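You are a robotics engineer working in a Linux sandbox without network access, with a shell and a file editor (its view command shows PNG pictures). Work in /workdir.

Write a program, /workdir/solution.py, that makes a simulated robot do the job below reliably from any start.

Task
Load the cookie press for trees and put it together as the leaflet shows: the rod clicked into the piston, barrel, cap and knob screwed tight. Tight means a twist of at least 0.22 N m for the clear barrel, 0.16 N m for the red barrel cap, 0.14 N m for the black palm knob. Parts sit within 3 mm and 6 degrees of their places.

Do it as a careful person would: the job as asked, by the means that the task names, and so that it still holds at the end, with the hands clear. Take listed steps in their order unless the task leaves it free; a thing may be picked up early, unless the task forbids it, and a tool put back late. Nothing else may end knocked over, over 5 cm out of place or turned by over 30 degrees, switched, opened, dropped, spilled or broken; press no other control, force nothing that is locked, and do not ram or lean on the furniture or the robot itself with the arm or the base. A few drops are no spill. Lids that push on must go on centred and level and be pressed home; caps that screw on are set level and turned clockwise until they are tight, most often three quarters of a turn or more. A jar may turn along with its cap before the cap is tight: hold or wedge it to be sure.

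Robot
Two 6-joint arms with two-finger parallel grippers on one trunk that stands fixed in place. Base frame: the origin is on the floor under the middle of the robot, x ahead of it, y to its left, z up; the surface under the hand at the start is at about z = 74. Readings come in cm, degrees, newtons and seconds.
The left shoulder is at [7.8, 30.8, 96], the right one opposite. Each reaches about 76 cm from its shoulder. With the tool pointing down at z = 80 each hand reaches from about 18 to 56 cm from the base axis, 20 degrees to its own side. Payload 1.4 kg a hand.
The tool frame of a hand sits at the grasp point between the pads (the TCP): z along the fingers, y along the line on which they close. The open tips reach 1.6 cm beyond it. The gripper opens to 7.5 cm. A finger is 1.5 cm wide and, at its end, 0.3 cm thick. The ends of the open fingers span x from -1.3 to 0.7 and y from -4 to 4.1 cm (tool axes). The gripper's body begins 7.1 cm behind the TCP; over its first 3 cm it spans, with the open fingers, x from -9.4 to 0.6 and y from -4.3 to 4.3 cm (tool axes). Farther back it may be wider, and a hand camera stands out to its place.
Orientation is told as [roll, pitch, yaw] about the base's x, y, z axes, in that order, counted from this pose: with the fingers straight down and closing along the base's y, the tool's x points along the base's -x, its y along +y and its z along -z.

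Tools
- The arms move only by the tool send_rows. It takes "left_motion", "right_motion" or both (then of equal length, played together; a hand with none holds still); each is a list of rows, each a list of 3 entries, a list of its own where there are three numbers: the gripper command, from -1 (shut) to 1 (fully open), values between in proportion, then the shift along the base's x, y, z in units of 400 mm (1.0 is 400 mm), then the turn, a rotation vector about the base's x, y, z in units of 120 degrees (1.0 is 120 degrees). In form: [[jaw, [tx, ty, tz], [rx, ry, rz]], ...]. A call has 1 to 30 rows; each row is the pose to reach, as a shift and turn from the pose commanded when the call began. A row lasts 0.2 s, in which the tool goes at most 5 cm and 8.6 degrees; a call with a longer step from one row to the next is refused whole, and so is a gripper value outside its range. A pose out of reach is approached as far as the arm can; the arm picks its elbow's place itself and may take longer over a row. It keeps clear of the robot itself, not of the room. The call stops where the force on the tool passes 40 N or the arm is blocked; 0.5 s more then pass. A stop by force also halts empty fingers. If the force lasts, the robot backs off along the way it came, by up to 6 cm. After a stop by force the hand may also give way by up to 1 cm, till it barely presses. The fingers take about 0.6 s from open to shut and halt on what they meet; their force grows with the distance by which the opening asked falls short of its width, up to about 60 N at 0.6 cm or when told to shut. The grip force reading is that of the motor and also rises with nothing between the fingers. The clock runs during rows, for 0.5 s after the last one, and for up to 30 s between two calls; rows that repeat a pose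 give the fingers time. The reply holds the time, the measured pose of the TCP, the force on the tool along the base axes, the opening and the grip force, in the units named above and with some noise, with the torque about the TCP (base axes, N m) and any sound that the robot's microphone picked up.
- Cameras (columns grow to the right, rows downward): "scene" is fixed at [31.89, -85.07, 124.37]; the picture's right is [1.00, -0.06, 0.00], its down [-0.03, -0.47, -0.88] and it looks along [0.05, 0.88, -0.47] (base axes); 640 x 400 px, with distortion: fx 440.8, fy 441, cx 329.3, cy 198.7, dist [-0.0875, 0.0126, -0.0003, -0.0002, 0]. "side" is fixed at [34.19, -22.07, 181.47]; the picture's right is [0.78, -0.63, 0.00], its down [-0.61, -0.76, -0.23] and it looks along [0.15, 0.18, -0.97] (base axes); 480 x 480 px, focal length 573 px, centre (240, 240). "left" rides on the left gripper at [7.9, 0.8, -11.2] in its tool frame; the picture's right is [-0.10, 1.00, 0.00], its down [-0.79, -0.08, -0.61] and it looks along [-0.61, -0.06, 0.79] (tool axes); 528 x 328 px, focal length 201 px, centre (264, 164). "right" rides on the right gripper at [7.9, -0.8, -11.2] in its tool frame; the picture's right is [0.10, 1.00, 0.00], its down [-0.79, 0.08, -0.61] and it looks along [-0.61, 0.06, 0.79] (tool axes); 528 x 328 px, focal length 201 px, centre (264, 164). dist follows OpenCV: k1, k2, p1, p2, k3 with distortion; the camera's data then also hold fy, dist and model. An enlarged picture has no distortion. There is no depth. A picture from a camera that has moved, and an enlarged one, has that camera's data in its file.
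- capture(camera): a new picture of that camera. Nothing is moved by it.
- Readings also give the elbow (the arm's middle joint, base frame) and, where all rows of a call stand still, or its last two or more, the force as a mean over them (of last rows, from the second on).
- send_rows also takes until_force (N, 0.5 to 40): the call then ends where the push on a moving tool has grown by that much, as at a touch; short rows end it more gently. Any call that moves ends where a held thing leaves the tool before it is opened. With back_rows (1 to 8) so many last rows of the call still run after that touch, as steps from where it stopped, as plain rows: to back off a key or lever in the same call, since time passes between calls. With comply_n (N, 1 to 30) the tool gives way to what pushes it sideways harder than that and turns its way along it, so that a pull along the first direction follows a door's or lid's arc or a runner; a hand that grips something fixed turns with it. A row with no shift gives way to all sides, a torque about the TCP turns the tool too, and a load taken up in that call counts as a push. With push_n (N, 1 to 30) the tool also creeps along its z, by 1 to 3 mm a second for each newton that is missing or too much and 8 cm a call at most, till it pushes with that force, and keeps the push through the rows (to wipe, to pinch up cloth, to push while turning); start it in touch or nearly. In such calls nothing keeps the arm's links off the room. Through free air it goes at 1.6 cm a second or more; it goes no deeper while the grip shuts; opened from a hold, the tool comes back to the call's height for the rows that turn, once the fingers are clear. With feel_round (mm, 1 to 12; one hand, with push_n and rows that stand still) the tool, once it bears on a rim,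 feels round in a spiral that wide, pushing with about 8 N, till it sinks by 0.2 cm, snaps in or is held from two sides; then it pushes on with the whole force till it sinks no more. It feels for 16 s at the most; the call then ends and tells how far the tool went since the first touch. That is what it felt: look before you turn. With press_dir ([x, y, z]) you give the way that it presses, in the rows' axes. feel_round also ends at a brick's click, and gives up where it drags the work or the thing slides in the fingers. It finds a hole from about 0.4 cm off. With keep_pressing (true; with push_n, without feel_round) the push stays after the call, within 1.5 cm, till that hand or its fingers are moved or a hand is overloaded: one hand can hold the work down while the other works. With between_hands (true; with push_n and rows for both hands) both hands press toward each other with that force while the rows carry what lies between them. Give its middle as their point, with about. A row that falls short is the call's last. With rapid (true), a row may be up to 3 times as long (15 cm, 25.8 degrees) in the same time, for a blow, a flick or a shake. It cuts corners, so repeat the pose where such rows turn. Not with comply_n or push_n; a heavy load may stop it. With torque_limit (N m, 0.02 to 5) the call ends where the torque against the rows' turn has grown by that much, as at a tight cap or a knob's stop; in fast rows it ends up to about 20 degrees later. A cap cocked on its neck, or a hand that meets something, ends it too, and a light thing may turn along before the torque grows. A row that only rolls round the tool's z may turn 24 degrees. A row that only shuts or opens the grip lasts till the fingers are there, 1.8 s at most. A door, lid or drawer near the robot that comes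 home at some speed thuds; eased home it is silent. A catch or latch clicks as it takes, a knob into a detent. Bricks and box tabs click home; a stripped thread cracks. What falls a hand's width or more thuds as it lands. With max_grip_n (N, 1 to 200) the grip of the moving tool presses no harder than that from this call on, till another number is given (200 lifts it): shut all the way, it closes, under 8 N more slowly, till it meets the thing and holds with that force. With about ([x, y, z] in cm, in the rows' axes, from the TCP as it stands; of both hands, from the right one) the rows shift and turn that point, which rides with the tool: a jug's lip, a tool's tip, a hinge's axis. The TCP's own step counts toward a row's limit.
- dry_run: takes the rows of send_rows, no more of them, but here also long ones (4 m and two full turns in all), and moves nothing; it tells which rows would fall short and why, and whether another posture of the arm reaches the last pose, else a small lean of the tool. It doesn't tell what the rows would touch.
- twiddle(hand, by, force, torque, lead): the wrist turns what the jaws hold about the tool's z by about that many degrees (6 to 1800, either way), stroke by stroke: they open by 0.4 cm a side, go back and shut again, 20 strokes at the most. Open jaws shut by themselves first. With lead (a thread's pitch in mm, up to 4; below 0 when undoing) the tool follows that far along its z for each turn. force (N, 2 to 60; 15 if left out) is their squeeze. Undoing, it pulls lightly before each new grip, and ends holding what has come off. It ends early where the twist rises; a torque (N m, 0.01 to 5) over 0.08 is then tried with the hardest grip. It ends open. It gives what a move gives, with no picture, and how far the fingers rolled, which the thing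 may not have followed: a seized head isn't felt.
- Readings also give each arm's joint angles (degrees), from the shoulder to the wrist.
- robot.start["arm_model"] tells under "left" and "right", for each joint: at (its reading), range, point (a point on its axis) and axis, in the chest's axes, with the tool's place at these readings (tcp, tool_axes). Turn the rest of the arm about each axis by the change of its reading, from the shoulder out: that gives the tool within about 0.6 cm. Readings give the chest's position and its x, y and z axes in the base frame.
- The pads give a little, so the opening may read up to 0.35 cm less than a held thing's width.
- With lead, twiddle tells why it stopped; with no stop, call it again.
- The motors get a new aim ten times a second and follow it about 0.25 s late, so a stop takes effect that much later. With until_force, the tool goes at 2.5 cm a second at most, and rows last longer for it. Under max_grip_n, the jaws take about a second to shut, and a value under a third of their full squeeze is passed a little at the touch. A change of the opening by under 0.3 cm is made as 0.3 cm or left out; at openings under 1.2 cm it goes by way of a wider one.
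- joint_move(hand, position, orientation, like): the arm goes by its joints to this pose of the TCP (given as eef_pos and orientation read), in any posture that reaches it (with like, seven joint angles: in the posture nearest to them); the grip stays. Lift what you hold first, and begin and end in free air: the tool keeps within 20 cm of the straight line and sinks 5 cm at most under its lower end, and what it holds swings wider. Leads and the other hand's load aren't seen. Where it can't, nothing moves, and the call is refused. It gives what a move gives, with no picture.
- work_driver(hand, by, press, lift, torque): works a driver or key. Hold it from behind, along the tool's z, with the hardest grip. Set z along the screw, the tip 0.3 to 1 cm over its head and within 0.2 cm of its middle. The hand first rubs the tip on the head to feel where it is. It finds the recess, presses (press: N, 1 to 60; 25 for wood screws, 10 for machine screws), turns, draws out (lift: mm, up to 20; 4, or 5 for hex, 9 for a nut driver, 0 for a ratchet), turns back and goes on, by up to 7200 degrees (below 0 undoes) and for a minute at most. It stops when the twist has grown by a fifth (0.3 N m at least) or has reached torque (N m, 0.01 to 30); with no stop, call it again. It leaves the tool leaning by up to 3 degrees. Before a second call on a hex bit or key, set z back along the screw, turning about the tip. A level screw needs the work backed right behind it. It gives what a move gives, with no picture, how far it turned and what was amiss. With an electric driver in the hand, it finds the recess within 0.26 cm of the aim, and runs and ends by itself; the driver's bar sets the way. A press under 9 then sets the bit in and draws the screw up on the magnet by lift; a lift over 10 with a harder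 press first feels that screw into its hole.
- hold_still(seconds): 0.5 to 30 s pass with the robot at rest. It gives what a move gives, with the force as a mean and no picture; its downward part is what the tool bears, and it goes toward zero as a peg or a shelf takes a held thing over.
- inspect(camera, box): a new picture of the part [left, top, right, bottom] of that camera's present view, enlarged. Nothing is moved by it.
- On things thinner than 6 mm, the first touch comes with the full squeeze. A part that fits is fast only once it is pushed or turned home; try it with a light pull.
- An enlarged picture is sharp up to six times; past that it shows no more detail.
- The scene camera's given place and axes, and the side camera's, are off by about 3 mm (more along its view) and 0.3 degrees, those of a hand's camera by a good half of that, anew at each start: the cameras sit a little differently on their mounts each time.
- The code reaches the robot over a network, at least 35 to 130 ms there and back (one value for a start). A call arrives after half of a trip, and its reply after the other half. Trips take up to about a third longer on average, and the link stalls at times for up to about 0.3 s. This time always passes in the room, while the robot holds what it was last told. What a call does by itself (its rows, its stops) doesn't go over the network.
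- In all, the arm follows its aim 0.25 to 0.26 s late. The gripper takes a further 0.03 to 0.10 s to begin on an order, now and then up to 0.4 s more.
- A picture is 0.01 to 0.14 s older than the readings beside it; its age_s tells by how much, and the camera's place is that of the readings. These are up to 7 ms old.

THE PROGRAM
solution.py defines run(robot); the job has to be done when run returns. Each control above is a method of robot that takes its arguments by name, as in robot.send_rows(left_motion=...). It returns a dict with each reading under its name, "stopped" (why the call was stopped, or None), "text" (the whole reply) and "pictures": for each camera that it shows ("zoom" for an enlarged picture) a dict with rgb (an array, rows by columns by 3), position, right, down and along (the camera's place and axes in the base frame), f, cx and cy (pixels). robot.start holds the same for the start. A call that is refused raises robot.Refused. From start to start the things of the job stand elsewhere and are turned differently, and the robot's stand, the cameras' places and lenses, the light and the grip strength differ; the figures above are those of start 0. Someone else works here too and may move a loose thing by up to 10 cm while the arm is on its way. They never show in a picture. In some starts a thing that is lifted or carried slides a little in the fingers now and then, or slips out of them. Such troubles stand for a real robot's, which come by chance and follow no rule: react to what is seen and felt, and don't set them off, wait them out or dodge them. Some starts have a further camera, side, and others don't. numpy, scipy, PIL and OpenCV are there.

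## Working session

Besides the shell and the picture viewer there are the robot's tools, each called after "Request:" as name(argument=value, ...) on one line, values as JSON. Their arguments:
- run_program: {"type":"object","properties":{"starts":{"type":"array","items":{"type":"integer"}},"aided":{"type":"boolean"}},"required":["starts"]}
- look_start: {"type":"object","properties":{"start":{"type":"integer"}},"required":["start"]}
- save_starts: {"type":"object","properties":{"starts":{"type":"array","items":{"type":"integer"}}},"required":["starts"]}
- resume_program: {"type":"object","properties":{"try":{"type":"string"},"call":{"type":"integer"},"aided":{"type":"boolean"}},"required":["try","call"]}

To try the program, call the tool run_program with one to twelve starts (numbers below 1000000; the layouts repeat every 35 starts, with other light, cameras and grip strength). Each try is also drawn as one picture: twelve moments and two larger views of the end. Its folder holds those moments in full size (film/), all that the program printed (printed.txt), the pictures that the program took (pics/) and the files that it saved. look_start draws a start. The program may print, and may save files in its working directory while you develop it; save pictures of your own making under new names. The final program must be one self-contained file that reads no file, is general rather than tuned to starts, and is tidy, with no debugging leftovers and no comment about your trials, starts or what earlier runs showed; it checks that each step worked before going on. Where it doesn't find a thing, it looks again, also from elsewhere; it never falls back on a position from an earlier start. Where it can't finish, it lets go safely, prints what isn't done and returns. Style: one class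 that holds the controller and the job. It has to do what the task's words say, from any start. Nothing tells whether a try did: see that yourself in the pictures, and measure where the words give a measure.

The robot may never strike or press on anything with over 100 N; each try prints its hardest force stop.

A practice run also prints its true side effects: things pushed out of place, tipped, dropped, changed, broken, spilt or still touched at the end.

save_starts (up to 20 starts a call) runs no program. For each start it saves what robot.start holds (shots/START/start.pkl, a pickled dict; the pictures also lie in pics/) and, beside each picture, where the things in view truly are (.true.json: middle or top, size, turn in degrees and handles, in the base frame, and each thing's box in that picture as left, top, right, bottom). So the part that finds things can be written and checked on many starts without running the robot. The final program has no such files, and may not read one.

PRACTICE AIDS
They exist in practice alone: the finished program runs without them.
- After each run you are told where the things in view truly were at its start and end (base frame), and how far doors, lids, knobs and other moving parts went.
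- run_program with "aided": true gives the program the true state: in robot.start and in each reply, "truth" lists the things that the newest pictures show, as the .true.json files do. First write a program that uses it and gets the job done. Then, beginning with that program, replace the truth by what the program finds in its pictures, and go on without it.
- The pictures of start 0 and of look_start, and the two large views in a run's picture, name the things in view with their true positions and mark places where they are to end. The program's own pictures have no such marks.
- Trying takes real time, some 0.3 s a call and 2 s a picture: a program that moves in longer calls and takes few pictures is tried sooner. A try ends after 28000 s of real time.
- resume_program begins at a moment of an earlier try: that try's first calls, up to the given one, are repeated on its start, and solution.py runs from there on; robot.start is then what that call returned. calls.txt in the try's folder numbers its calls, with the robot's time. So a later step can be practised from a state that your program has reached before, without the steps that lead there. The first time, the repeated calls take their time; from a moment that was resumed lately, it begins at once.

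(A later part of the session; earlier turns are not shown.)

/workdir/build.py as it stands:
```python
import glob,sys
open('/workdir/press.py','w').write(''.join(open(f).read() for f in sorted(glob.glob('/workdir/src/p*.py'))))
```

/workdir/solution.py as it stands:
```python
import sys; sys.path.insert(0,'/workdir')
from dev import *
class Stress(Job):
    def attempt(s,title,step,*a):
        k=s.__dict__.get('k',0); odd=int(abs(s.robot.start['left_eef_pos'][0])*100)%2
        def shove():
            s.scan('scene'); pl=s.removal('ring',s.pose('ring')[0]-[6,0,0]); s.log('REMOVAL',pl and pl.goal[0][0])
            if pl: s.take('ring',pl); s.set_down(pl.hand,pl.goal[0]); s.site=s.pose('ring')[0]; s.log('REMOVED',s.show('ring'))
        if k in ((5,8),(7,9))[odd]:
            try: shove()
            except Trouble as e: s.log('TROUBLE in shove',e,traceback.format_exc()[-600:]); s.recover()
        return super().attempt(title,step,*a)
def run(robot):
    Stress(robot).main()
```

```bash
cd /workdir && sed -n 30,370p src/p1_head.py
```

```text
    """A step did not work out."""


# ---------------------------------------------------------------- geometry

def unit(v):
    v = np.asarray(v, float)
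    return v / np.maximum(np.linalg.norm(v, axis=-1, keepdims=True), 1e-12)


def dot(a, b):
    return (a * b).sum(-1)


def wrap(angle):
    return (angle + np.pi) % (2 * np.pi) - np.pi


def turn(vector):
    return Rotation.from_rotvec(vector).as_matrix()


def turn_vector(R):
    return Rotation.from_matrix(R).as_rotvec()


def skew(v):
    return np.array([[0, -v[2], v[1]], [v[2], 0, -v[0]], [-v[1], v[0], 0]])


def swing(a, b):
    """The smallest rotation that takes direction a to direction b."""
    axis = np.cross(a, b)
    return turn(unit(axis) * np.arctan2(np.linalg.norm(axis), a @ b))


def angle_between(a, b):
    return np.arctan2(np.linalg.norm(np.cross(a, b)), a @ b)


def heading(angle):
    return np.stack([np.cos(angle), np.sin(angle), np.zeros_like(angle)], -1)


def along(axis):
    """Some frame whose z lies along the axis."""
    z = unit(axis)
    x = unit(np.cross([0, 1, 0] if abs(z[1]) < 0.9 else [1, 0, 0], z))
    return np.stack([x, np.cross(z, x), z], 1)


def compose(a, b):
    return a[0] + a[1] @ b[0], a[1] @ b[1]


def invert(a):
    return -a[1].T @ a[0], a[1].T


def blend(a, b, share):
    return a[0] + share * (b[0] - a[0]), turn(share * turn_vector(b[1] @ a[1].T)) @ a[1]


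def shifted(pose, shift):
    return pose[0] + shift, pose[1]


def turned(pose, centre, R):
    return centre + R @ (pose[0] - centre), R @ pose[1]


def lever(arm):
    """Maps the small motion (shift, turn) of a frame to that of a point at the end of the arm."""
    M = np.eye(6)
    M[:3, 3:] = -skew(arm)
    return M


def both(R):
    return np.kron(np.eye(2), R)


# ---------------------------------------------------------------- the gripper

def slab(*sections):
    """Face planes of the convex block through the sections (z, x from, x to, y from, y to)."""
    corners = [(x, y, z) for z, x0, x1, y0, y1 in sections for x in (x0, x1) for y in (y0, y1)]
    return np.unique(ConvexHull(corners).equations.round(6), axis=0)


FINGER = slab((1.75, -0.8, 0.9, -0.12, 0.45), (-5, -9.4, 1, -0.12, 2.3), (-7.1, -9.4, 1, -0.12, 2.3))
PALM = slab((-6.8, -9.6, 0.8, -5.5, 5.5), (-10, -9.6, 0.8, -5.5, 5.5))
WRIST = slab((-10, -7.6, -1.2, -3.2, 3.2), (-28, -9, 0, -4.5, 4.5))


def pierced(block, points, eye):
    """Which lines from the points to the eye pass through the convex block."""
    start = points @ block[:, :3].T + block[:, 3]
    slope = (eye @ block[:, :3].T + block[:, 3]) - start
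    meet = -start / np.where(abs(slope) < 1e-9, 1e-9, slope)
    enter = np.where(slope < 0, meet, 0).max(1)
    leave = np.where(slope >= 0, meet, 1).min(1)
    return np.maximum(enter, 0) < np.minimum(leave, 1)


# ---------------------------------------------------------------- the things on the table

def solid(profile, rims, sides, tint):
    """A body of revolution. The profile lists (radius, height) round its cross section; rims
    are the corners that show as circles, sides the segments that show as outlines."""
    profile = np.array(profile, float)
    radius, height = profile.max(0)
    cells = np.zeros((int(height / 0.02) + 3, int(radius / 0.02) + 3), np.uint8)
    cv2.fillPoly(cells, [np.round(profile / 0.02 + [0, 1]).astype(np.int32)], 1)
    if tint == "clear":
        cells[55:-55] = 0  # only the threads at its ends hide what is behind them
    return Record(flat=False, profile=profile, rims=rims, sides=sides, tint=tint, radius=radius,
                  height=height, half=np.array([radius, height / 2]),
                  girth=2 * np.pi * profile[rims, 0].sum() + 2 * height,
                  cells=cv2.erode(cells, np.ones((5, 5), np.uint8)) > 0)


def board(length, width, height, tint):
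    x, y = length / 2, width / 2
    return Record(flat=True, tint=tint, height=height, half=np.array([x, y, height / 2]),
                  girth=2 * (length + width), block=slab((0, -x, x, -y, y), (height, -x, x, -y, y)),
                  corners=np.array([(x, y, height), (-x, y, height), (-x, -y, height), (x, -y, height)]))


DISC = [(0, 0), (2.45, 0), (2.535, 0.11), (2.53, 0.3), (0, 0.3)]
SHAPES = {
    "leaflet": board(42.1, 30.25, 0.3, "white"),
    "coaster": solid([(0, 0), (4.1, 0), (4.183, 0.2), (4.2, 0.52), (4.1, 0.7), (0, 0.7)],
                     [2, 3], [], "white"),
    "cap": solid([(2.6, 0), (2.97, 0), (3, 1.2), (2.9, 1.6), (0.646, 2.1), (0.646, 1.3),
                  (2.6, 1.3)], [1, 2, 3, 4], [1], "red"),
    "disc": solid(DISC, [2, 3], [], "green"),
    "star": solid(DISC, [2, 3], [], "yellow"),
    "heart": solid(DISC, [2, 3], [], "pink"),
    "rack": board(25, 6, 0.6, "wood"),
    "dough": solid([(0, 0), (1.85, 0), (2.1, 0.25), (2.1, 7.35), (1.85, 7.6), (0, 7.6)],
                   [1, 2, 3, 4], [2], "tan"),
    "holder": solid([(0, 0), (2.4, 0), (2.4, 3), (0.7, 3), (0.7, 0.6), (0, 0.6)],
                    [1, 2], [1], "wood"),
    "piston": solid([(0, 0), (2.15, 0), (2.23, 0.14), (2.23, 0.74), (2.15, 0.8), (1, 0.8),
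                     (1, 2.2), (0.75, 2.2), (0.622, 2.08), (0.622, 0.8), (0, 0.8)],
                    [2, 3, 6, 8], [2, 5], "white"),
    "collar": solid([(0.635, 0), (1.105, 0), (1.105, 2.4), (0.75, 2.4), (0.635, 2.3)],
                    [1, 2, 4], [1], "orange"),
    "knob": solid([(0, 0), (1.174, 0), (1.993, 1.32), (2.062, 1.98), (1.797, 2.617), (0, 2.9)],
                  [1, 2, 4], [1, 2, 3], "black"),
    "ring": solid([(2.126, 0), (2.9, 0), (2.9, 1.2), (2.97, 1.2), (2.97, 2.6), (2.7, 2.6),
                   (2.6, 2.45), (2.6, 1.2), (2.126, 1.2)], [4, 5, 8], [], "steel"),
    "barrel": solid([(2.35, 0), (2.57, 0), (2.57, 10), (2.35, 10)], [1, 2], [1], "clear"),
    "rod": solid([(0, 0), (0.6, 0), (0.6, 9.85), (0.395, 9.85), (0.395, 10.9), (0.3, 11), (0, 11)],
                 [1, 2, 4], [1, 3], "steel"),
}


def middle(shape, pose):
    return pose[0] + pose[1][:, 2] * shape.height / 2


def upended(shape, pose):
    """The same body in the same place, with its foot and its top changed over."""
    return pose[0] + pose[1][:, 2] * shape.height, pose[1] * [1, -1, -1]


def within(shape, points):
    """Which points, given in the frame of a body of revolution, lie inside it."""
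    row = np.clip((points[..., 2] / 0.02 + 1.5).astype(int), 0, shape.cells.shape[0] - 1)
    column = (np.hypot(points[..., 0], points[..., 1]) / 0.02 + 0.5).astype(int)
    return shape.cells[row, np.minimum(column, shape.cells.shape[1] - 1)]


def blocked(shape, points, eye):
    """Which points the thing hides from the eye, all in the thing's frame."""
    if shape.flat:
        return pierced(shape.block, points + 0.3 * unit(eye - points), eye)
    rays, reach = unit(eye - points), np.linalg.norm(shape.half)
    centre = shape.height / 2 * UP - points
    nearest = dot(centre, rays)
    near = np.flatnonzero((dot(centre, centre) - nearest ** 2 < reach ** 2) & (nearest > -reach))
    depth = nearest[near, None] + np.arange(-reach, reach, 0.1)
    inside = within(shape, points[near, None] + depth[..., None] * rays[near, None])
    hidden = np.zeros(len(points), bool)
    hidden[near] = (inside & (depth > 0.1)).any(1)
    return hidden


def stretch(start, end, step):
    """Points along a straight edge and their tangents."""
    count = max(1, int(np.linalg.norm(end - start) / step))
    shares = (np.arange(count)[:, None] + 0.5) / count
    return start + shares * (end - start), np.tile(unit(end - start), (count, 1))


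def outline(shape, eye, step):
    """Points on the edges that the thing shows to the eye and their tangents, in its frame."""
    if shape.flat:
        edges = [stretch(a, b, step) for a, b in zip(shape.corners, np.roll(shape.corners, 1, 0))]
        return [np.vstack(part) for part in zip(*edges)]
    edges = []
    for radius, height in shape.profile[shape.rims]:
        a = np.linspace(0, 2 * np.pi, max(12, int(2 * np.pi * radius / step)), endpoint=False)
        edges.append((radius * heading(a) + height * UP, heading(a + np.pi / 2)))
    for k in shape.sides:
        (r0, z0), (r1, z1) = shape.profile[k:k + 2]
        cosine = (r0 + (r1 - r0) * (eye[2] - z0) / (z1 - z0)) / max(np.hypot(*eye[:2]), 1e-6)
        for sign in (1, -1) if abs(cosine) < 1 else ():
            out = heading(np.arctan2(eye[1], eye[0]) + sign * np.arccos(cosine))
            edges.append(stretch(r0 * out + z0 * UP, r1 * out + z1 * UP, step))
    points, tangents = (np.vstack(part) for part in zip(*edges))
    seen = ~blocked(shape, points, eye) | (shape.tint == "clear")
    return points[seen], tangents[seen]


# ---------------------------------------------------------------- the arms' kinematics

def arm_geometry(model, chest):
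    """Link lengths and joint limits, for joint angles as solve_joints counts them."""
    used = [0, 1, 3, 4, 5, 6]
    point, axis = np.array(model["point"])[used] + chest, np.array(model["axis"])[used]
    tcp, axes = np.array(model["tcp"]) + chest, turn(turn_vector(np.array(model["tool_axes"]).T))
    wrist = point[5] + axis[5] * ((point[4] - point[5]) @ axis[5])
    arm = Record(foot=np.r_[point[0, :2], point[1, 2]], tcp=axes.T @ (tcp - wrist),
                 shoulder=np.linalg.norm((point[1] - point[0])[:2]),
                 upper=np.linalg.norm(point[2] - point[1]),
                 fore=np.linalg.norm(point[3] - point[2]),
                 drop=np.linalg.norm(wrist - point[3]))
    angles = solve_joints(arm, tcp, axes)[0]
    sign = np.sign(dot(linkage(arm, angles).axes, axis))
    ends = (np.array(model["range"])[used] - np.array(model["at"])[used, None]) * DEG
    arm.limits = np.sort(angles[:, None] + sign[:, None] * ends, axis=1)
    return arm


def solve_joints(arm, p, R):
    """Joint angles for one or many tool poses, and the reach that is left over."""
    z = R[..., 2]
    wrist = p - R @ arm.tcp - arm.foot
    azimuth = np.arctan2(wrist[..., 1], wrist[..., 0])
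    out, hinge = heading(azimuth), heading(azimuth + np.pi / 2)
    side_axis = unit(np.cross(z, hinge))
    drop = np.cross(hinge, side_axis)
    span = wrist - arm.drop * drop - arm.shoulder * out
    length = np.linalg.norm(span, axis=-1)
    cosine = (length ** 2 - arm.upper ** 2 - arm.fore ** 2) / (2 * arm.upper * arm.fore)
    elbow = np.arccos(np.clip(cosine, -1, 1))
    shoulder = (np.arctan2(dot(span, out), span[..., 2])
                - np.arctan2(arm.fore * np.sin(elbow), arm.upper + arm.fore * np.cos(elbow)))
    pitch = wrap(np.arctan2(dot(drop, out), drop[..., 2]) - shoulder - elbow)
    side = np.arctan2(dot(z, np.cross(side_axis, drop)), dot(z, drop))
    roll = np.arctan2(dot(R[..., 1], side_axis), dot(R[..., 1], np.cross(side_axis, z)))
    return np.stack([azimuth, shoulder, elbow, pitch, side, roll], -1), arm.upper + arm.fore - length


def linkage(arm, angles):
    """The tool pose, and each joint's axis and a point on it, for one or many sets of angles."""
    a = [angles[..., k, None] for k in range(6)]
    out, hinge = heading(angles[..., 0]), heading(angles[..., 0] + np.pi / 2)

    def link(angle):
        return np.sin(angle) * out + np.cos(angle) * UP

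    foot = arm.foot + 0 * out
    shoulder = foot + arm.shoulder * out
    elbow = shoulder + arm.upper * link(a[1])
    knuckle = elbow + arm.fore * link(a[1] + a[2])
    drop = link(a[1] + a[2] + a[3])
    wrist = knuckle + arm.drop * drop
    side_axis = np.cross(drop, hinge)
    z = np.cos(a[4]) * drop + np.sin(a[4]) * np.cross(side_axis, drop)
    y = np.cos(a[5]) * np.cross(side_axis, z) + np.sin(a[5]) * side_axis
    R = np.stack([np.cross(y, z), y, z], -1)
    return Record(p=wrist + R @ arm.tcp, R=R,
                  axes=np.stack([UP + 0 * out, hinge, hinge, hinge, side_axis, z], -2),
                  points=np.stack([foot, shoulder, elbow, knuckle, wrist, wrist], -2))


def weight_torques(chain):
    """Roughly what the arm's own weight puts on each joint, in N m."""
    _, shoulder, elbow, knuckle, wrist, _ = np.moveaxis(chain.points, -2, 0)
    loads = [(1, 12, (shoulder + elbow) / 2), (2, 10, (elbow + knuckle) / 2),
             (3, 5, wrist), (5, 8, wrist + 4.6 * chain.R[..., 2])]
    return sum(dot(np.cross(at[..., None, :] - chain.points, -UP), chain.axes)
               * (np.arange(6) <= last) * newtons / 100 for last, newtons, at in loads)


# An arm's errors: offset, sag per N m and play of each joint, then shift and turn of its foot.
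PLAY = np.array([0.1, 0.1, 0.15, 0.25, 0.25, 0.3]) * DEG
ARM_SPREAD = np.r_[np.array([0.8, 0.8, 0.8, 3, 3, 3]) * DEG,
                   np.array([0, 0.05, 0.08, 0.4, 0.6, 0.1]) * DEG,
                   PLAY, [0.5] * 3, [0.25 * DEG] * 3]
ARM_TYPICAL = np.r_[np.zeros(6), np.array([0, 0.07, 0.1, 0.8, 1.3, 0]) * DEG, np.zeros(12)]


def joint_errors(arm, angles):
    torques = weight_torques(linkage(arm, angles))
    return arm.error[:6] + arm.error[6:12] * torques + arm.error[12:18], torques


def true_tool(arm, angles):
    """Where the tool truly is at these joint readings, and how the arm's errors move it."""
    errors, torques = joint_errors(arm, angles)
    chain = linkage(arm, angles + errors)
    pose = shifted(turned((chain.p, chain.R), arm.foot, turn(arm.error[21:])), arm.error[18:21])
    joints = np.vstack([np.cross(chain.axes, chain.p - chain.points).T, chain.axes.T])
    return pose, np.hstack([joints, joints * torques, joints, lever(chain.p - arm.foot)])


def joint_readings(arm, p, R):
    """What the joints read when the tool truly is at one or many poses, and the spare reach."""
    back = turn(-arm.error[21:])
    true, spare = solve_joints(arm, (p - arm.error[18:21] - arm.foot) @ back.T + arm.foot, back @ R)
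    return true - joint_errors(arm, true - joint_errors(arm, true)[0])[0], spare


GIVE = np.array([0.72, 0.79, 0.82, 6.5, 7, 5.7]) * DEG  # how far each joint yields per N m


def pressing(arm, angles, force, torque=np.zeros(3)):
    """The joint readings to ask for so that the tool, held up at these, exerts a force and a torque."""
    chain = linkage(arm, angles)
    return angles + GIVE * (np.cross(chain.axes, chain.p[..., None, :] - chain.points) @ force / 100
                            + chain.axes @ torque)


def within_reach(arm, p, R):
    """Joint readings for many tool poses, with the tool leant outwards where the wrist needs that."""
    for _ in range(15):
        angles = joint_readings(arm, p, R)[0]
        excess = np.clip(angles[:, 3:4] - arm.limits[3, 1] + 2 * DEG, 0, 10 * DEG)
        if not excess.any():
            break
        R = turn(-0.3 * excess * heading(angles[:, 0] + np.pi / 2)) @ R
    return angles
```

```bash
cd /workdir && cat src/p3_space.py src/p5b_find.py; awk 'length>120{print FILENAME": "FNR": "length}' press.py; python -m pyflakes press.py 2>&1 | head
```

```text
# ---------------------------------------------------------------- room to move

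def hand_spheres(opening):
    """Spheres (x, y, z, radius) that fill the gripper, in the tool's frame."""
    spheres = [(x, y, -8.3, 1.3) for x in (-8.2, -5.6, -3.2, -0.6) for y in (-4, -2, 0, 2, 4)]
    spheres += [(x, y, -6.3, 0.9) for x in (-8.5, -0.2) for y in (-2.4, -1.2, 0, 1.2, 2.4)]
    spheres += [(-4.4, 0, z, 3.3) for z in (-11.5, -14, -16.6, -19)]
    spheres += [(x, 0, -12, 1) for x in (0, 2, 4, 6)] + [(8.9, y, -11.9, 1.6) for y in (-0.6, 0.6)]
    for z in (1.45, 0.8, 0, -1, -2, -3, -4, -5, -6.5):
        back = np.interp(z, [-5, -4, -2, 0, TIP], [-9.5, -6.8, -3.8, -2, -0.5])
        r = np.interp(z, [-5, TIP], [1.1, 0.15])
        for x in np.linspace(back + r, 0.7 - r, int(2 - back / 1.4)):
            spheres += [(x, side * (opening / 2 + r), z, r) for side in (1, -1)]
    return np.array(spheres)


def grounding(p, R, opening):
    """How far tool poses are raised to keep the fingertips just off the table."""
    corners = np.array([(x, side * opening / 2, TIP) for x in (-0.5, 0.7) for side in (1, -1)])
    return np.clip(TABLE_Z + 0.15 - p[..., 2] - (R[..., 2, :] @ corners.T).min(-1), 0, 0.9)


def way_out(R):
    """The steepest way up on which the fingers of a tool so turned keep to their planes."""
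    return unit(UP - R[..., 1] * R[..., 2:, 1])


def body_spheres(shape, pose):
    """Small spheres all round a body."""
    rim = (shape.radius - 0.3) * heading(np.arange(10) * np.pi / 5)
    heights = np.linspace(0.15, shape.height - 0.15, int(2 + shape.height / 2))
    points = (rim + heights[:, None, None] * UP).reshape(-1, 3)
    return np.c_[points @ pose[1].T + pose[0], np.full(len(points), 0.3)]


def read_spheres(arm, angles, carried):
    """Centres and radii of the spheres on the tool and along the links, for many joint readings,
    as the robot believes them to be."""
    chain = linkage(arm, angles)
    _, shoulder, elbow, knuckle, wrist, _ = np.moveaxis(chain.points, -2, 0)
    bow, motor = np.cross(unit(knuckle - elbow), chain.axes[:, 1]), chain.axes[:, 4]
    links = [elbow + share * (knuckle - elbow) for share in np.linspace(0, 1, 6)]
    links += [link + offset * bow for link, offset in zip(links, (6, 3.8, 2.2))]
    links += [elbow + share * (shoulder - elbow) for share in (0.4, 0.6)]
    links += [wrist + 6.5 * motor, wrist + 9.5 * motor + 2 * unit(knuckle - wrist)]
    centres = np.concatenate([chain.p[:, None] + carried[:, :3] @ chain.R.transpose(0, 2, 1),
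                              np.stack(links, 1)], 1)
    return centres, np.r_[carried[:, 3], [4.3] * len(links)]


def arm_spheres(arm, angles, carried):
    """The same spheres where they truly are."""
    centres, radii = read_spheres(arm, angles + joint_errors(arm, angles)[0], carried)
    return (centres - arm.foot) @ turn(arm.error[21:]).T + arm.foot + arm.error[18:21], radii


def gaps_to(spheres, centres, radii):
    """The least gap between the spheres of an arm that stands and each of many sets of spheres."""
    gaps = []
    for alike in (spheres[1] < 2, spheres[1] >= 2):
        apart, nearest = cKDTree(spheres[0][0, alike]).query(centres, distance_upper_bound=14)
        gaps.append((apart - np.r_[spheres[1][alike], 0][nearest] - radii).min(1))
    return np.minimum(*gaps)


def box(centre, axes, half):
    return Record(centre=np.array(centre, float), axes=axes, half=np.array(half, float))


def bulk(shape, pose):
    return box(middle(shape, pose), pose[1], shape.half)


def distance(solid, points):
    """Signed distance from a box, or from a cylinder if it has only two half sizes."""
    local = abs((points - solid.centre) @ solid.axes)
    if len(solid.half) == 2:
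        local = np.stack([np.hypot(local[..., 0], local[..., 1]), local[..., 2]], -1)
    over = local - solid.half
    return np.sqrt((np.maximum(over, 0) ** 2).sum(-1)) + np.minimum(over.max(-1), 0)


def least_gaps(solid, centres, radii):
    """The least gap, up to 5 cm, between a solid and each of many sets of spheres."""
    near = np.square(centres - solid.centre).sum(-1) < (np.linalg.norm(solid.half) + 5 + radii) ** 2
    gaps = np.full(near.shape, 5.0)
    gaps[near] = distance(solid, centres[near]) - radii[near.nonzero()[1]]
    return gaps.min(1)


# The robot keeps its hands out of these parts of itself.
TRUNK = [box([0, 0, 82.7], np.eye(3), [17, 43.7, 3.5]), box([0, 0, 90], np.eye(3), [7, 7, 70])]
PEDESTALS = [box([6, y, 94], np.eye(3), [6.5, 9]) for y in (-30, 30)]
TRUNK_BLOCK = slab((0, -13.5, 13.5, -40, 40), (89.5, -13.5, 13.5, -40, 40))


def other_hand(hand):
    return HANDS[1 - HANDS.index(hand)]


def station(hand, x, y, z, yaw, tilt):
    """A tool pose, given for the left hand with its angles in degrees, and mirrored for the right."""
    side = 1 if hand == "left" else -1
    return np.array([x, side * y, z], float), turn(side * yaw * DEG * UP) @ turn([0, -tilt * DEG, 0]) @ TOOL_DOWN


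HOME = (26, 38, 106, 10, 20)
LOOKOUTS = [(27, 26, 100, -10, 0), (36, 24, 106, -15, 30), (36, 10, 104, -20, 16), (42, 36, 100, 10, 12),
            (32, 22, 98, -80, 0)]


def gripped(height, depth, tilt):
    """A part's pose in the tool's frame. Its axis at this height lies so deep beyond the TCP, and
    the tool leans from straight down that axis by the tilt, in degrees, camera side down."""
    R = TOOL_DOWN @ turn([0, tilt * DEG, 0])
    return depth * UP - height * R[:, 2], R


def holds(height, depth, *tilts):
    return [gripped(height, depth, tilt) for tilt in tilts]


def spun(pose, grip, angles):
    """Tool poses for a grip, given in a part's frame, turned by these angles about its axis."""
    spins = pose[1] @ turn(np.outer(angles, UP))
    return pose[0] + spins @ grip[0], spins @ grip[1]


SPINS = np.arange(-180, 180, 7.5) * DEG


def best(plans):
    return max((plan for plan in plans if plan.merit > -np.inf), key=lambda plan: plan.merit, default=None)


def arcs(free):
    """The unbroken runs of free spins that are wide enough for a stroke."""
    labels, count = ndimage.label(free)
    return [labels == label for label in range(1, count + 1) if np.ptp(SPINS[labels == label]) > 35 * DEG]


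# ---------------------------------------------------------------- what goes where

def fitting(guide, entry, seat, width, squeeze, good, spare=(), rim=None, two_way=False):
    """A part goes in along the axis of its guide, meets it with its foot at the entry height and
    comes to rest at the seat. It is so wide where it is held. With the good holds it can be
    fitted, with the spare ones only moved; the fingers have to stay above the rim."""
    return Record(guide=guide, entry=entry, seat=seat, width=width, squeeze=squeeze, good=good,
                  spare=good + list(spare), rim=rim, two_way=two_way)


FITS = {
    "ring": fitting(None, 0, 0, 5.9, 30, holds(1.8, 0.6, 0, 15, 30, -15), holds(2.2, 0.6, 42)),
    "disc": fitting("ring", 2.6, 1.2, 5.0, 20, holds(0.15, 1.3, 0) + holds(0.15, 1.1, 15, 30),
                    holds(0.15, 1.0, 42), rim=2.6, two_way=True),
    "barrel": fitting("ring", 2.6, 2.1, 5.05, 35, holds(7.5, 0.3, 60, 45, 70),
                      holds(7.5, 0.3, -45, -60) + holds(5, 0.3, 90) + holds(2.5, 0.3, 120, 135, -120),
                      two_way=True),
    "dough": fitting("barrel", 10, 0, 4.1, 3, holds(6.2, 1.6, 0, 15) + holds(6.6, 1, 30, 45, -45),
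                     holds(3.8, 0.5, 60, 90, -60, -90), rim=10, two_way=True),
    "piston": fitting("barrel", 10, 7.6, 1.9, 25, holds(1, 1.6, 0) + holds(1.3, 1.3, 15, 30),
                      holds(1.6, 1.1, 42), rim=9.4),
    "rod": fitting("piston", 2.2, 0.8, 1.1, 60,
                   holds(8, 0.5, 0, 15, 30, -20) + holds(8, 1.2, 45, 60, -60, 75),
                   holds(8.5, 1.2, 90, -90) + holds(5.5, 1.2, 90, -90) + holds(2, 1.2, 90, -90)),
    "cap": fitting("rod", 11, 1.0, 5.9, 40, holds(0.55, 1.5, -13), holds(0.9, 1.1, 0, 15, 30, 42)),
    "collar": fitting("rod", 11, 2.5, 2.1, 20,
                      holds(1.2, 1.4, 0, -15) + holds(1.4, 1.2, 15, 30) + holds(1.2, 1.1, 55, -55),
                      holds(1.5, 1, 42), rim=5.4, two_way=True),
    "knob": fitting("rod", 11, 10.5, 4.05, 40, holds(1.9, 0.8, 15, 0, 30), holds(1.9, 0.7, 42)),
}


def thread(base, seat, pitch, turns, hold, twist, steadied, steadying, hoists):
    """A part screws down to the seat on its base, and is tight when the wrist feels this twist, in
    N m. For that the other hand steadies a part lower down with one of the holds given, for which
    the stack is hoisted by one of the pairs of a rise and a pull towards the turning arm."""
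    return Record(base=base, seat=seat, pitch=pitch, turns=turns, grip=invert(hold), twist=twist,
                  steadied=steadied, steadying=steadying, hoists=hoists)


BY_THE_RING = "ring", holds(1.4, 0.7, -68, -78), [(rise, pull) for rise in (7.5, 9.5, 12) for pull in (0, 5, 10)]
THREADS = {
    "barrel": thread("ring", 1.5, 0.2, 3.1, gripped(9, 0, 0), 0.38, *BY_THE_RING),
    "cap": thread("barrel", 8.8, 0.2, 3, gripped(0.55, 1.5, -13), 0.3, *BY_THE_RING),
    "knob": thread("rod", 9.82, 0.13, 5.9, gripped(1.9, 0.8, 15), 0.18,
                   "rod", holds(7, 0.9, -72, -65, -80), [(0, 0)]),
}

    # ---- finding things

    def gap_at(self, points, ignore=()):
        """How far each point is from the nearest thing."""
        return np.min([distance(bulk(SHAPES[name], self.pose(name)), points)
                       for name in self.parts() if name not in ignore] + [distance(TRUNK[0], points)], 0)

    def suppose(self, view, name, centre, R, slack):
        """Tracks a thing or its stack afresh, as showing in the picture where this place of its
        middle would. The slack tells how far it may be from resting level there."""
        shape, root = SHAPES[name], self.root(name)
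        pose = centre - R[:, 2] * shape.height / 2, R
        if root != name:
            p, R_root = compose(pose, compose(invert(self.pose(name)), self.pose(root)))
            pose = p, turn(turn_vector(R_root))
        self.add(root, None, pose, [6, 6, 0.03 + slack, 0.004 + slack / 4, 0.004 + slack / 4, 0.1])
        across = along(centre - view.pose[0])[:, :2].T
        rows = across @ (lever(R[:, 2] * shape.height / 2) @ self.relation(name, view.camera))[:3]
        self.correct(rows, np.zeros(2), np.eye(2) * (1 if shape.flat else 0.4) ** 2)

    def rating(self, view, name, guess):
        """How well a guess at a thing's place fits a picture."""
        self.suppose(view, name, *guess)
        fit = self.fit(view, name)
        self.forget(self.root(name))
        if fit is None or fit.match < 0.35 or fit.share < 0.6 and name == "rod" and guess[1][2, 2] < 0.5:
            return 0
        return fit.support - fit.surprise / 200 - 0.08 * min(guess[2], 1)

    def hints(self, name):
        """Where other things suggest that the middle of this one is, and how it is turned."""
        known, hints = self.parts(), []
        if name in FITS and name in self.last_seen and FITS[name].guide in self.stack("ring"):
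            hints.append((self.on_axis(FITS[name].guide, FITS[name].seat + SHAPES[name].height / 2), np.eye(3)))
        if name == "rod" and "holder" in known:
            hints.append((self.on_axis("holder", 6.1), np.eye(3)))
        for end in ("star", "heart") if name == "rack" and "disc" in known else ():
            if end in known:
                centre = np.r_[self.pose("disc")[0][:2], TABLE_Z + 0.3]
                x, y, _ = self.pose(end)[0] - centre
                hints.append((centre, turn(np.arctan2(y, x) * UP)))
        return hints

    def seek(self, view, name):
        """Searches a picture for a thing whose place is unknown, and takes a closer look."""
        shape, eye = SHAPES[name], self.pose(view.camera)[0]
        last = None if name in self.fallen else self.last_seen.get(self.root(name))
        hubs, reach = ([arm.foot for arm in self.arms.values()], 76) if last is None else ([last], 16)

        def usable(centres):
            away = np.min([np.hypot(*(centres - hub)[:, :2].T) for hub in hubs], 0)
            plausible = (away < reach) & (unit(eye - centres)[:, 2] > 0.15) | shape.flat
            return plausible & ~self.hidden(eye, centres, name) & (self.gap_at(centres) > shape.half.min() / 2)

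        view.pose = self.pose(view.camera)
        if self.root(name) == name:
            guesses = sightings(view, shape, rests(name, name in self.fallen), usable) + self.hints(name)
        else:
            height = self.height(name, self.root(name)) + shape.height / 2
            guesses = sightings(view, shape, [(height, np.eye(3))], usable)
        ratings = [self.rating(view, name, (*guess, 0)) for guess in guesses]
        for k in np.argsort(ratings)[:-3:-1]:
            if ratings[k] < 0.3:
                break
            centre, R = guesses[k]
            self.suppose(view, name, centre, R, 0.5)
            close = self.close_up(view.camera.split()[0], name) or view
            variants = [(centre, R, 0), (centre, R, 1)][:2 - shape.flat]
            if name in self.fallen and name in FITS and self.root(name) == name:
                variants += topplings(name, centre, R)
            scores = [self.rating(close, name, variant) for variant in variants]
            if max(scores) > 0.55:
                self.suppose(view, name, *variants[np.argmax(scores)])
                if self.measure(close, name):
                    self.unproven[self.root(name)] = eye
                    return
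                self.forget(self.root(name))

    def verify(self, cameras, names, doubts=(0.05, 0.5, 2)):
        """Measures a loose part or a stack with the first camera that shows it, casting further
        round if it has shifted. False if it is not there, None if it is out of sight."""
        results = []
        for doubt in doubts:
            slack = min(doubt, 0.5)
            self.loosen(self.bottom(names[0]), [doubt, doubt, slack / 5, slack / 30, slack / 30, slack / 10])
            for camera in cameras:
                results += [self.look(camera, name) for name in names]
                if True in results:
                    return True
                if False in results and doubt == doubts[0]:
                    break
            if False not in results:
                return None
        return False

    def mind_stub(self):
        """Looks at which end a rod that has fallen has its thread. True if it is the other one."""
        (p, R), shank, vote = self.pose("rod"), SHAPES["rod"].profile[2, 1], 0
        ends = p + np.outer([-1.2, 0, shank, shank + 1.2], R[:, 2])
        for camera in CAMERAS:
            view = self.frames[camera + " camera"].view
            view.pose = self.pose(camera + " camera")
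            if (framed(view, ends) & ~self.hidden(view.pose[0], ends, "rod")).all() and abs(
                    unit(p - view.pose[0]) @ R[:, 2]) < 0.8:
                view = self.snap(camera, window(view, project(view, ends), 12))
                vote += stub_contrast(view, ends[1], -R[:, 2]) - stub_contrast(view, ends[2], R[:, 2])
        if vote > 1:
            self.add("rod", None, (ends[2], R * [1, -1, -1]), [0.3, 0.3, 0.1, 0.02, 0.02, 0.03])
        return vote > 1

    def scan(self, camera):
        """Measures the things in a camera's view, and seeks those whose places are unknown."""
        view = self.snap(camera)
        roots = [name for name in self.parts() if self.root(name) == name != "rack"]
        for root in roots:
            self.loosen(root, [0.03, 0.03, 0, 0, 0, 0])
        fits = {name: self.fit(view, name) for root in roots for name in self.stack(root)}
        clearest = sorted(filter(fits.get, fits), key=lambda name: -fits[name].support * fits[name].share)
        seen = {name: self.measure(view, name) for name in clearest}
        gone = {root: self.pose(root) for root in roots
                if missed([seen.get(name) for name in self.stack(root)])
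                and self.verify([camera], self.stack(root), (0.05, 0.5)) is False}
        for root in gone:
            self.lose(root)
        for name in SHAPES:
            if name not in self.parts():
                self.seek(view, name)
        for root in gone.keys() - self.parts() - self.unproven.keys():
            self.add(root, None, gone[root], [0.2, 0.2, 0.05, 0.01, 0.01, 0.02])
        if camera in HANDS and list(seen.values()).count(True) > 1:
            view.pose = self.pose(view.camera)
            self.table |= framed(view, GRID) & tinted(sample(view.colours, project(view, GRID)), "table")

    def vantages(self, lookouts):
        """Moves the hands from one lookout to the next, and yields each camera as it is ready."""
        for hand in HANDS:
            self.park(hand)
        yield "scene"
        for hand in HANDS:
            for lookout in lookouts:
                goal = station(hand, *lookout)
                if self.clearance(hand, joint_readings(self.arms[hand], *goal)[0][None], self.carried(hand)) > 2:
                    self.travel(hand, goal)
                    yield hand
            self.park(hand)

    def find(self, name):
        """Looks for a thing until its place is known: from where the cameras are, then from elsewhere."""
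        if name in self.parts():
            return
        for cameras in (CAMERAS, self.vantages(LOOKOUTS), self.vantages(LOOKOUTS[::-1])):
            for camera in cameras:
                self.scan(camera)
                if name in self.parts():
                    return
            self.fallen.add(name)
        raise Trouble(f"the {name} is nowhere to be seen")

    def free_spots(self, name, count):
        """Some places on the table, the best first, with room to set a part down and take it again."""
        rest = self.stack(name)
        own = np.min([distance(bulk(SHAPES[part], self.pose(part)), GRID) for part in rest], 0) < 2
        inland = ndimage.distance_transform_edt(ndimage.binary_closing(self.table | own, np.ones((2, 2))))
        room = np.minimum(self.gap_at(GRID + UP, rest), self.gap_at(GRID + 7 * UP, rest) - 2)
        near, far = np.sort([np.linalg.norm((GRID - arm.foot)[..., :2], axis=2)
                             for arm in self.arms.values()], 0)
        stretch = (np.maximum(near - 37, 0) + np.maximum(far - 43, 0) + far / 10
                   + 2 * np.maximum(29 - GRID[..., 0], 0))
        merit = np.minimum(room, 9) + np.minimum(inland, 7) - 0.7 * stretch
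        merit[(inland < SHAPES[name].radius + 1.5) | (room < SHAPES[name].radius + 1.5)] = -np.inf
        spots = []
        while len(spots) < count and merit.max() > -np.inf:
            spots.append(GRID.reshape(-1, 3)[merit.argmax()])
            merit[np.linalg.norm(GRID - spots[-1], axis=2) < 5] = -np.inf
        return spots
python3.13: No module named pyflakes
```

```bash
cd /workdir && python build.py && cp press.py solution.py && python -c "
import ast,re
s=open('solution.py').read(); t=ast.parse(s)
defs=[n.name for n in ast.walk(t) if isinstance(n,ast.FunctionDef)]+[x.id for n in t.body if isinstance(n,ast.Assign) for x in n.targets if isinstance(x,ast.Name)]
print('unused:',[d for d in defs if len(re.findall(r'\b%s\b'%d,s))<2])
import solution; print(len(s.splitlines()))
" && grep -n "open(\|import " solution.py && diff <(cat src_053/p*.py) solution.py
```

```text
unused: ['__init__']
2303
8:import re
9:from contextlib import suppress
10:from itertools import product
11:from types import SimpleNamespace as Record
13:import cv2
14:import numpy as np
15:from scipy import ndimage
16:from scipy.spatial import ConvexHull, cKDTree
17:from scipy.spatial.transform import Rotation
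8a9
> from contextlib import suppress
1993c1994
<         """The ways in which the helping hand can grip the hoisted stack, with its arm's spheres."""
---
>         """The ways in which the helping hand can grip the stack, with the spheres that its arm fills."""
1999c2000,2001
<             angles = joint_readings(arm, *spun(pose, invert(hold), SPINS))[0]
---
>             angles = np.array([joint_readings(arm, *spun(pose, invert(shifted(hold, back * UP)), SPINS))[0]
>                                for back in ((0, 5) if hoist.any() else (0,))])
2001c2003,2004
<                 yield merit[k], (hold, SPINS[k], opening), arm_spheres(arm, angles[k:k + 1], hand_spheres(opening))
---
>                 centres, radii = arm_spheres(arm, angles[:, k], hand_spheres(opening))
>                 yield merit[k], (hold, SPINS[k], opening), (centres.reshape(1, -1, 3), np.tile(radii, len(angles)))
2028c2031,2032
<                                           + margin - rise / 30 - pull / 8 + self.in_grip(hand, name, plan.arc))
---
>                                           + (1 + 3 * self.variety) * margin - rise / 30 - pull / 8
>                                           + self.in_grip(hand, name, plan.arc))
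2130a2135,2138
>     def stands_level(self):
>         """The press stands on the table again, about where it was held."""
>         self.add("ring", None, (np.r_[self.pose("ring")[0][:2], TABLE_Z], np.eye(3)), [0.5, 0.5, 0.03, 0.004, 0.004, 0])
> 
2167c2175,2180
<             if not self.wind(hand, name, -stroke, 4 if name == "knob" else 10):
---
>             stopped = not self.wind(hand, name, -stroke, 4 if name == "knob" else 10)
>             gain = first - self.spin(hand, name)
>             self.turns_left[name] = max(left - max(gain, 0.1), 0) / 2 / np.pi
>             if stopped and gain > 45 * DEG:
>                 arc = first - gain + 8 * DEG, arc[1]
>             elif stopped:
2171d2183
<             self.turns_left[name] = max(left - max(first - self.spin(hand, name), 0.1), 0) / 2 / np.pi
2195a2208
>             self.loosen("ring", [0.1, 0.1, 0.05, DEG, DEG, 0])
2203,2204c2216,2218
<         self.release(helper)
<         self.loosen("ring", [0.5, 0.5, 0, 0, 0, 0])
---
>         if self.arms[helper].jaw == -1:
>             self.let_go(helper, 2.5)
>         self.stands_level()
2230,2231c2244,2246
<         """Gets the hands clear after a step has gone wrong."""
<         for hand, arm in self.arms.items():
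---
>         """Gets the hands clear, wherever a step has left them; the upper one makes room first."""
>         idle = sorted((hand for hand in HANDS if not self.arms[hand].held), key=lambda hand: -self.pose(hand)[0][2])
>         for hand in HANDS:
2233,2236c2248,2254
<         for hand, arm in self.arms.items():
<             if not arm.held:
<                 self.let_go(hand, 2.5)
<                 self.retreat(hand)
---
>         for hand in idle:
>             self.let_go(hand, 2.5)
>         for hand in idle:
>             self.retreat(hand)
>             if len(idle) == 2 and np.linalg.norm(self.pose("left")[0] - self.pose("right")[0]) < 20:
>                 with suppress(Trouble):
>                     self.park(hand)
```

```bash
cd /workdir && cat src/p2_fit.py | grep -n "#\|\"\"\"" | cut -c1-170 | head -70
```

```text
2:# ---------------------------------------------------------------- pictures
4:# Ranges of hue in degrees, saturation and brightness.
28:    """Hue, saturation and brightness, made brighter where the table round about lies in shadow."""
38:    """A picture freed of distortion, with its colours, and in tones with even noise."""
61:    """The edges of the part of the camera's own picture that is to be enlarged to show these pixels."""
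70:    """An image's values at the pixels, or at its border for those beyond it."""
75:# ---------------------------------------------------------------- fitting outlines to pictures
82:    """About so many outline points in the body's frame, less those that can't be seen."""
91:    """Pixels and normals of outline points, and their motion as the body shifts, turns, swells."""
106:    """Offset along each normal to the likeliest edge, and the contrast of that edge."""
122:    """How strongly an edge runs near each second pixel, for eight directions of its normal."""
133:    """A few distinct small motions under which the outline lies near edges round its tint."""
159:    """Pulls the outline onto the nearest edges; tells how well it fits and what it measures."""
184:    """The best fit of a body near its expected pose, or None if too little of it is in sight."""
199:    """Whether some look should have shown a thing and none did."""
204:    """Rows, values and noise by which a fit measures the body's motion against the camera."""
214:# ---------------------------------------------------------------- searching pictures
220:    """The ways in which a thing may rest: the height of its middle, and how it is turned."""
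236:    """More guesses at a part that has fallen: its middle, its turn and the slack of that guess."""
248:    """How much the picture stands out where a rod whose shank ends here would have its thread."""
256:    """Offsets from a thing's middle to points round its silhouette, for many lines of sight."""
269:    """How much the picture looks as if the thing's middle were at each of these places."""
285:    """Clear plastic is paler than the table round it, and steel darker, paler or greyer."""
293:    """The places of its middle and the turns at which a picture may show the thing, best first."""
312:    """Which lines from the points to the eye pass through a sphere round one of the centres."""
```

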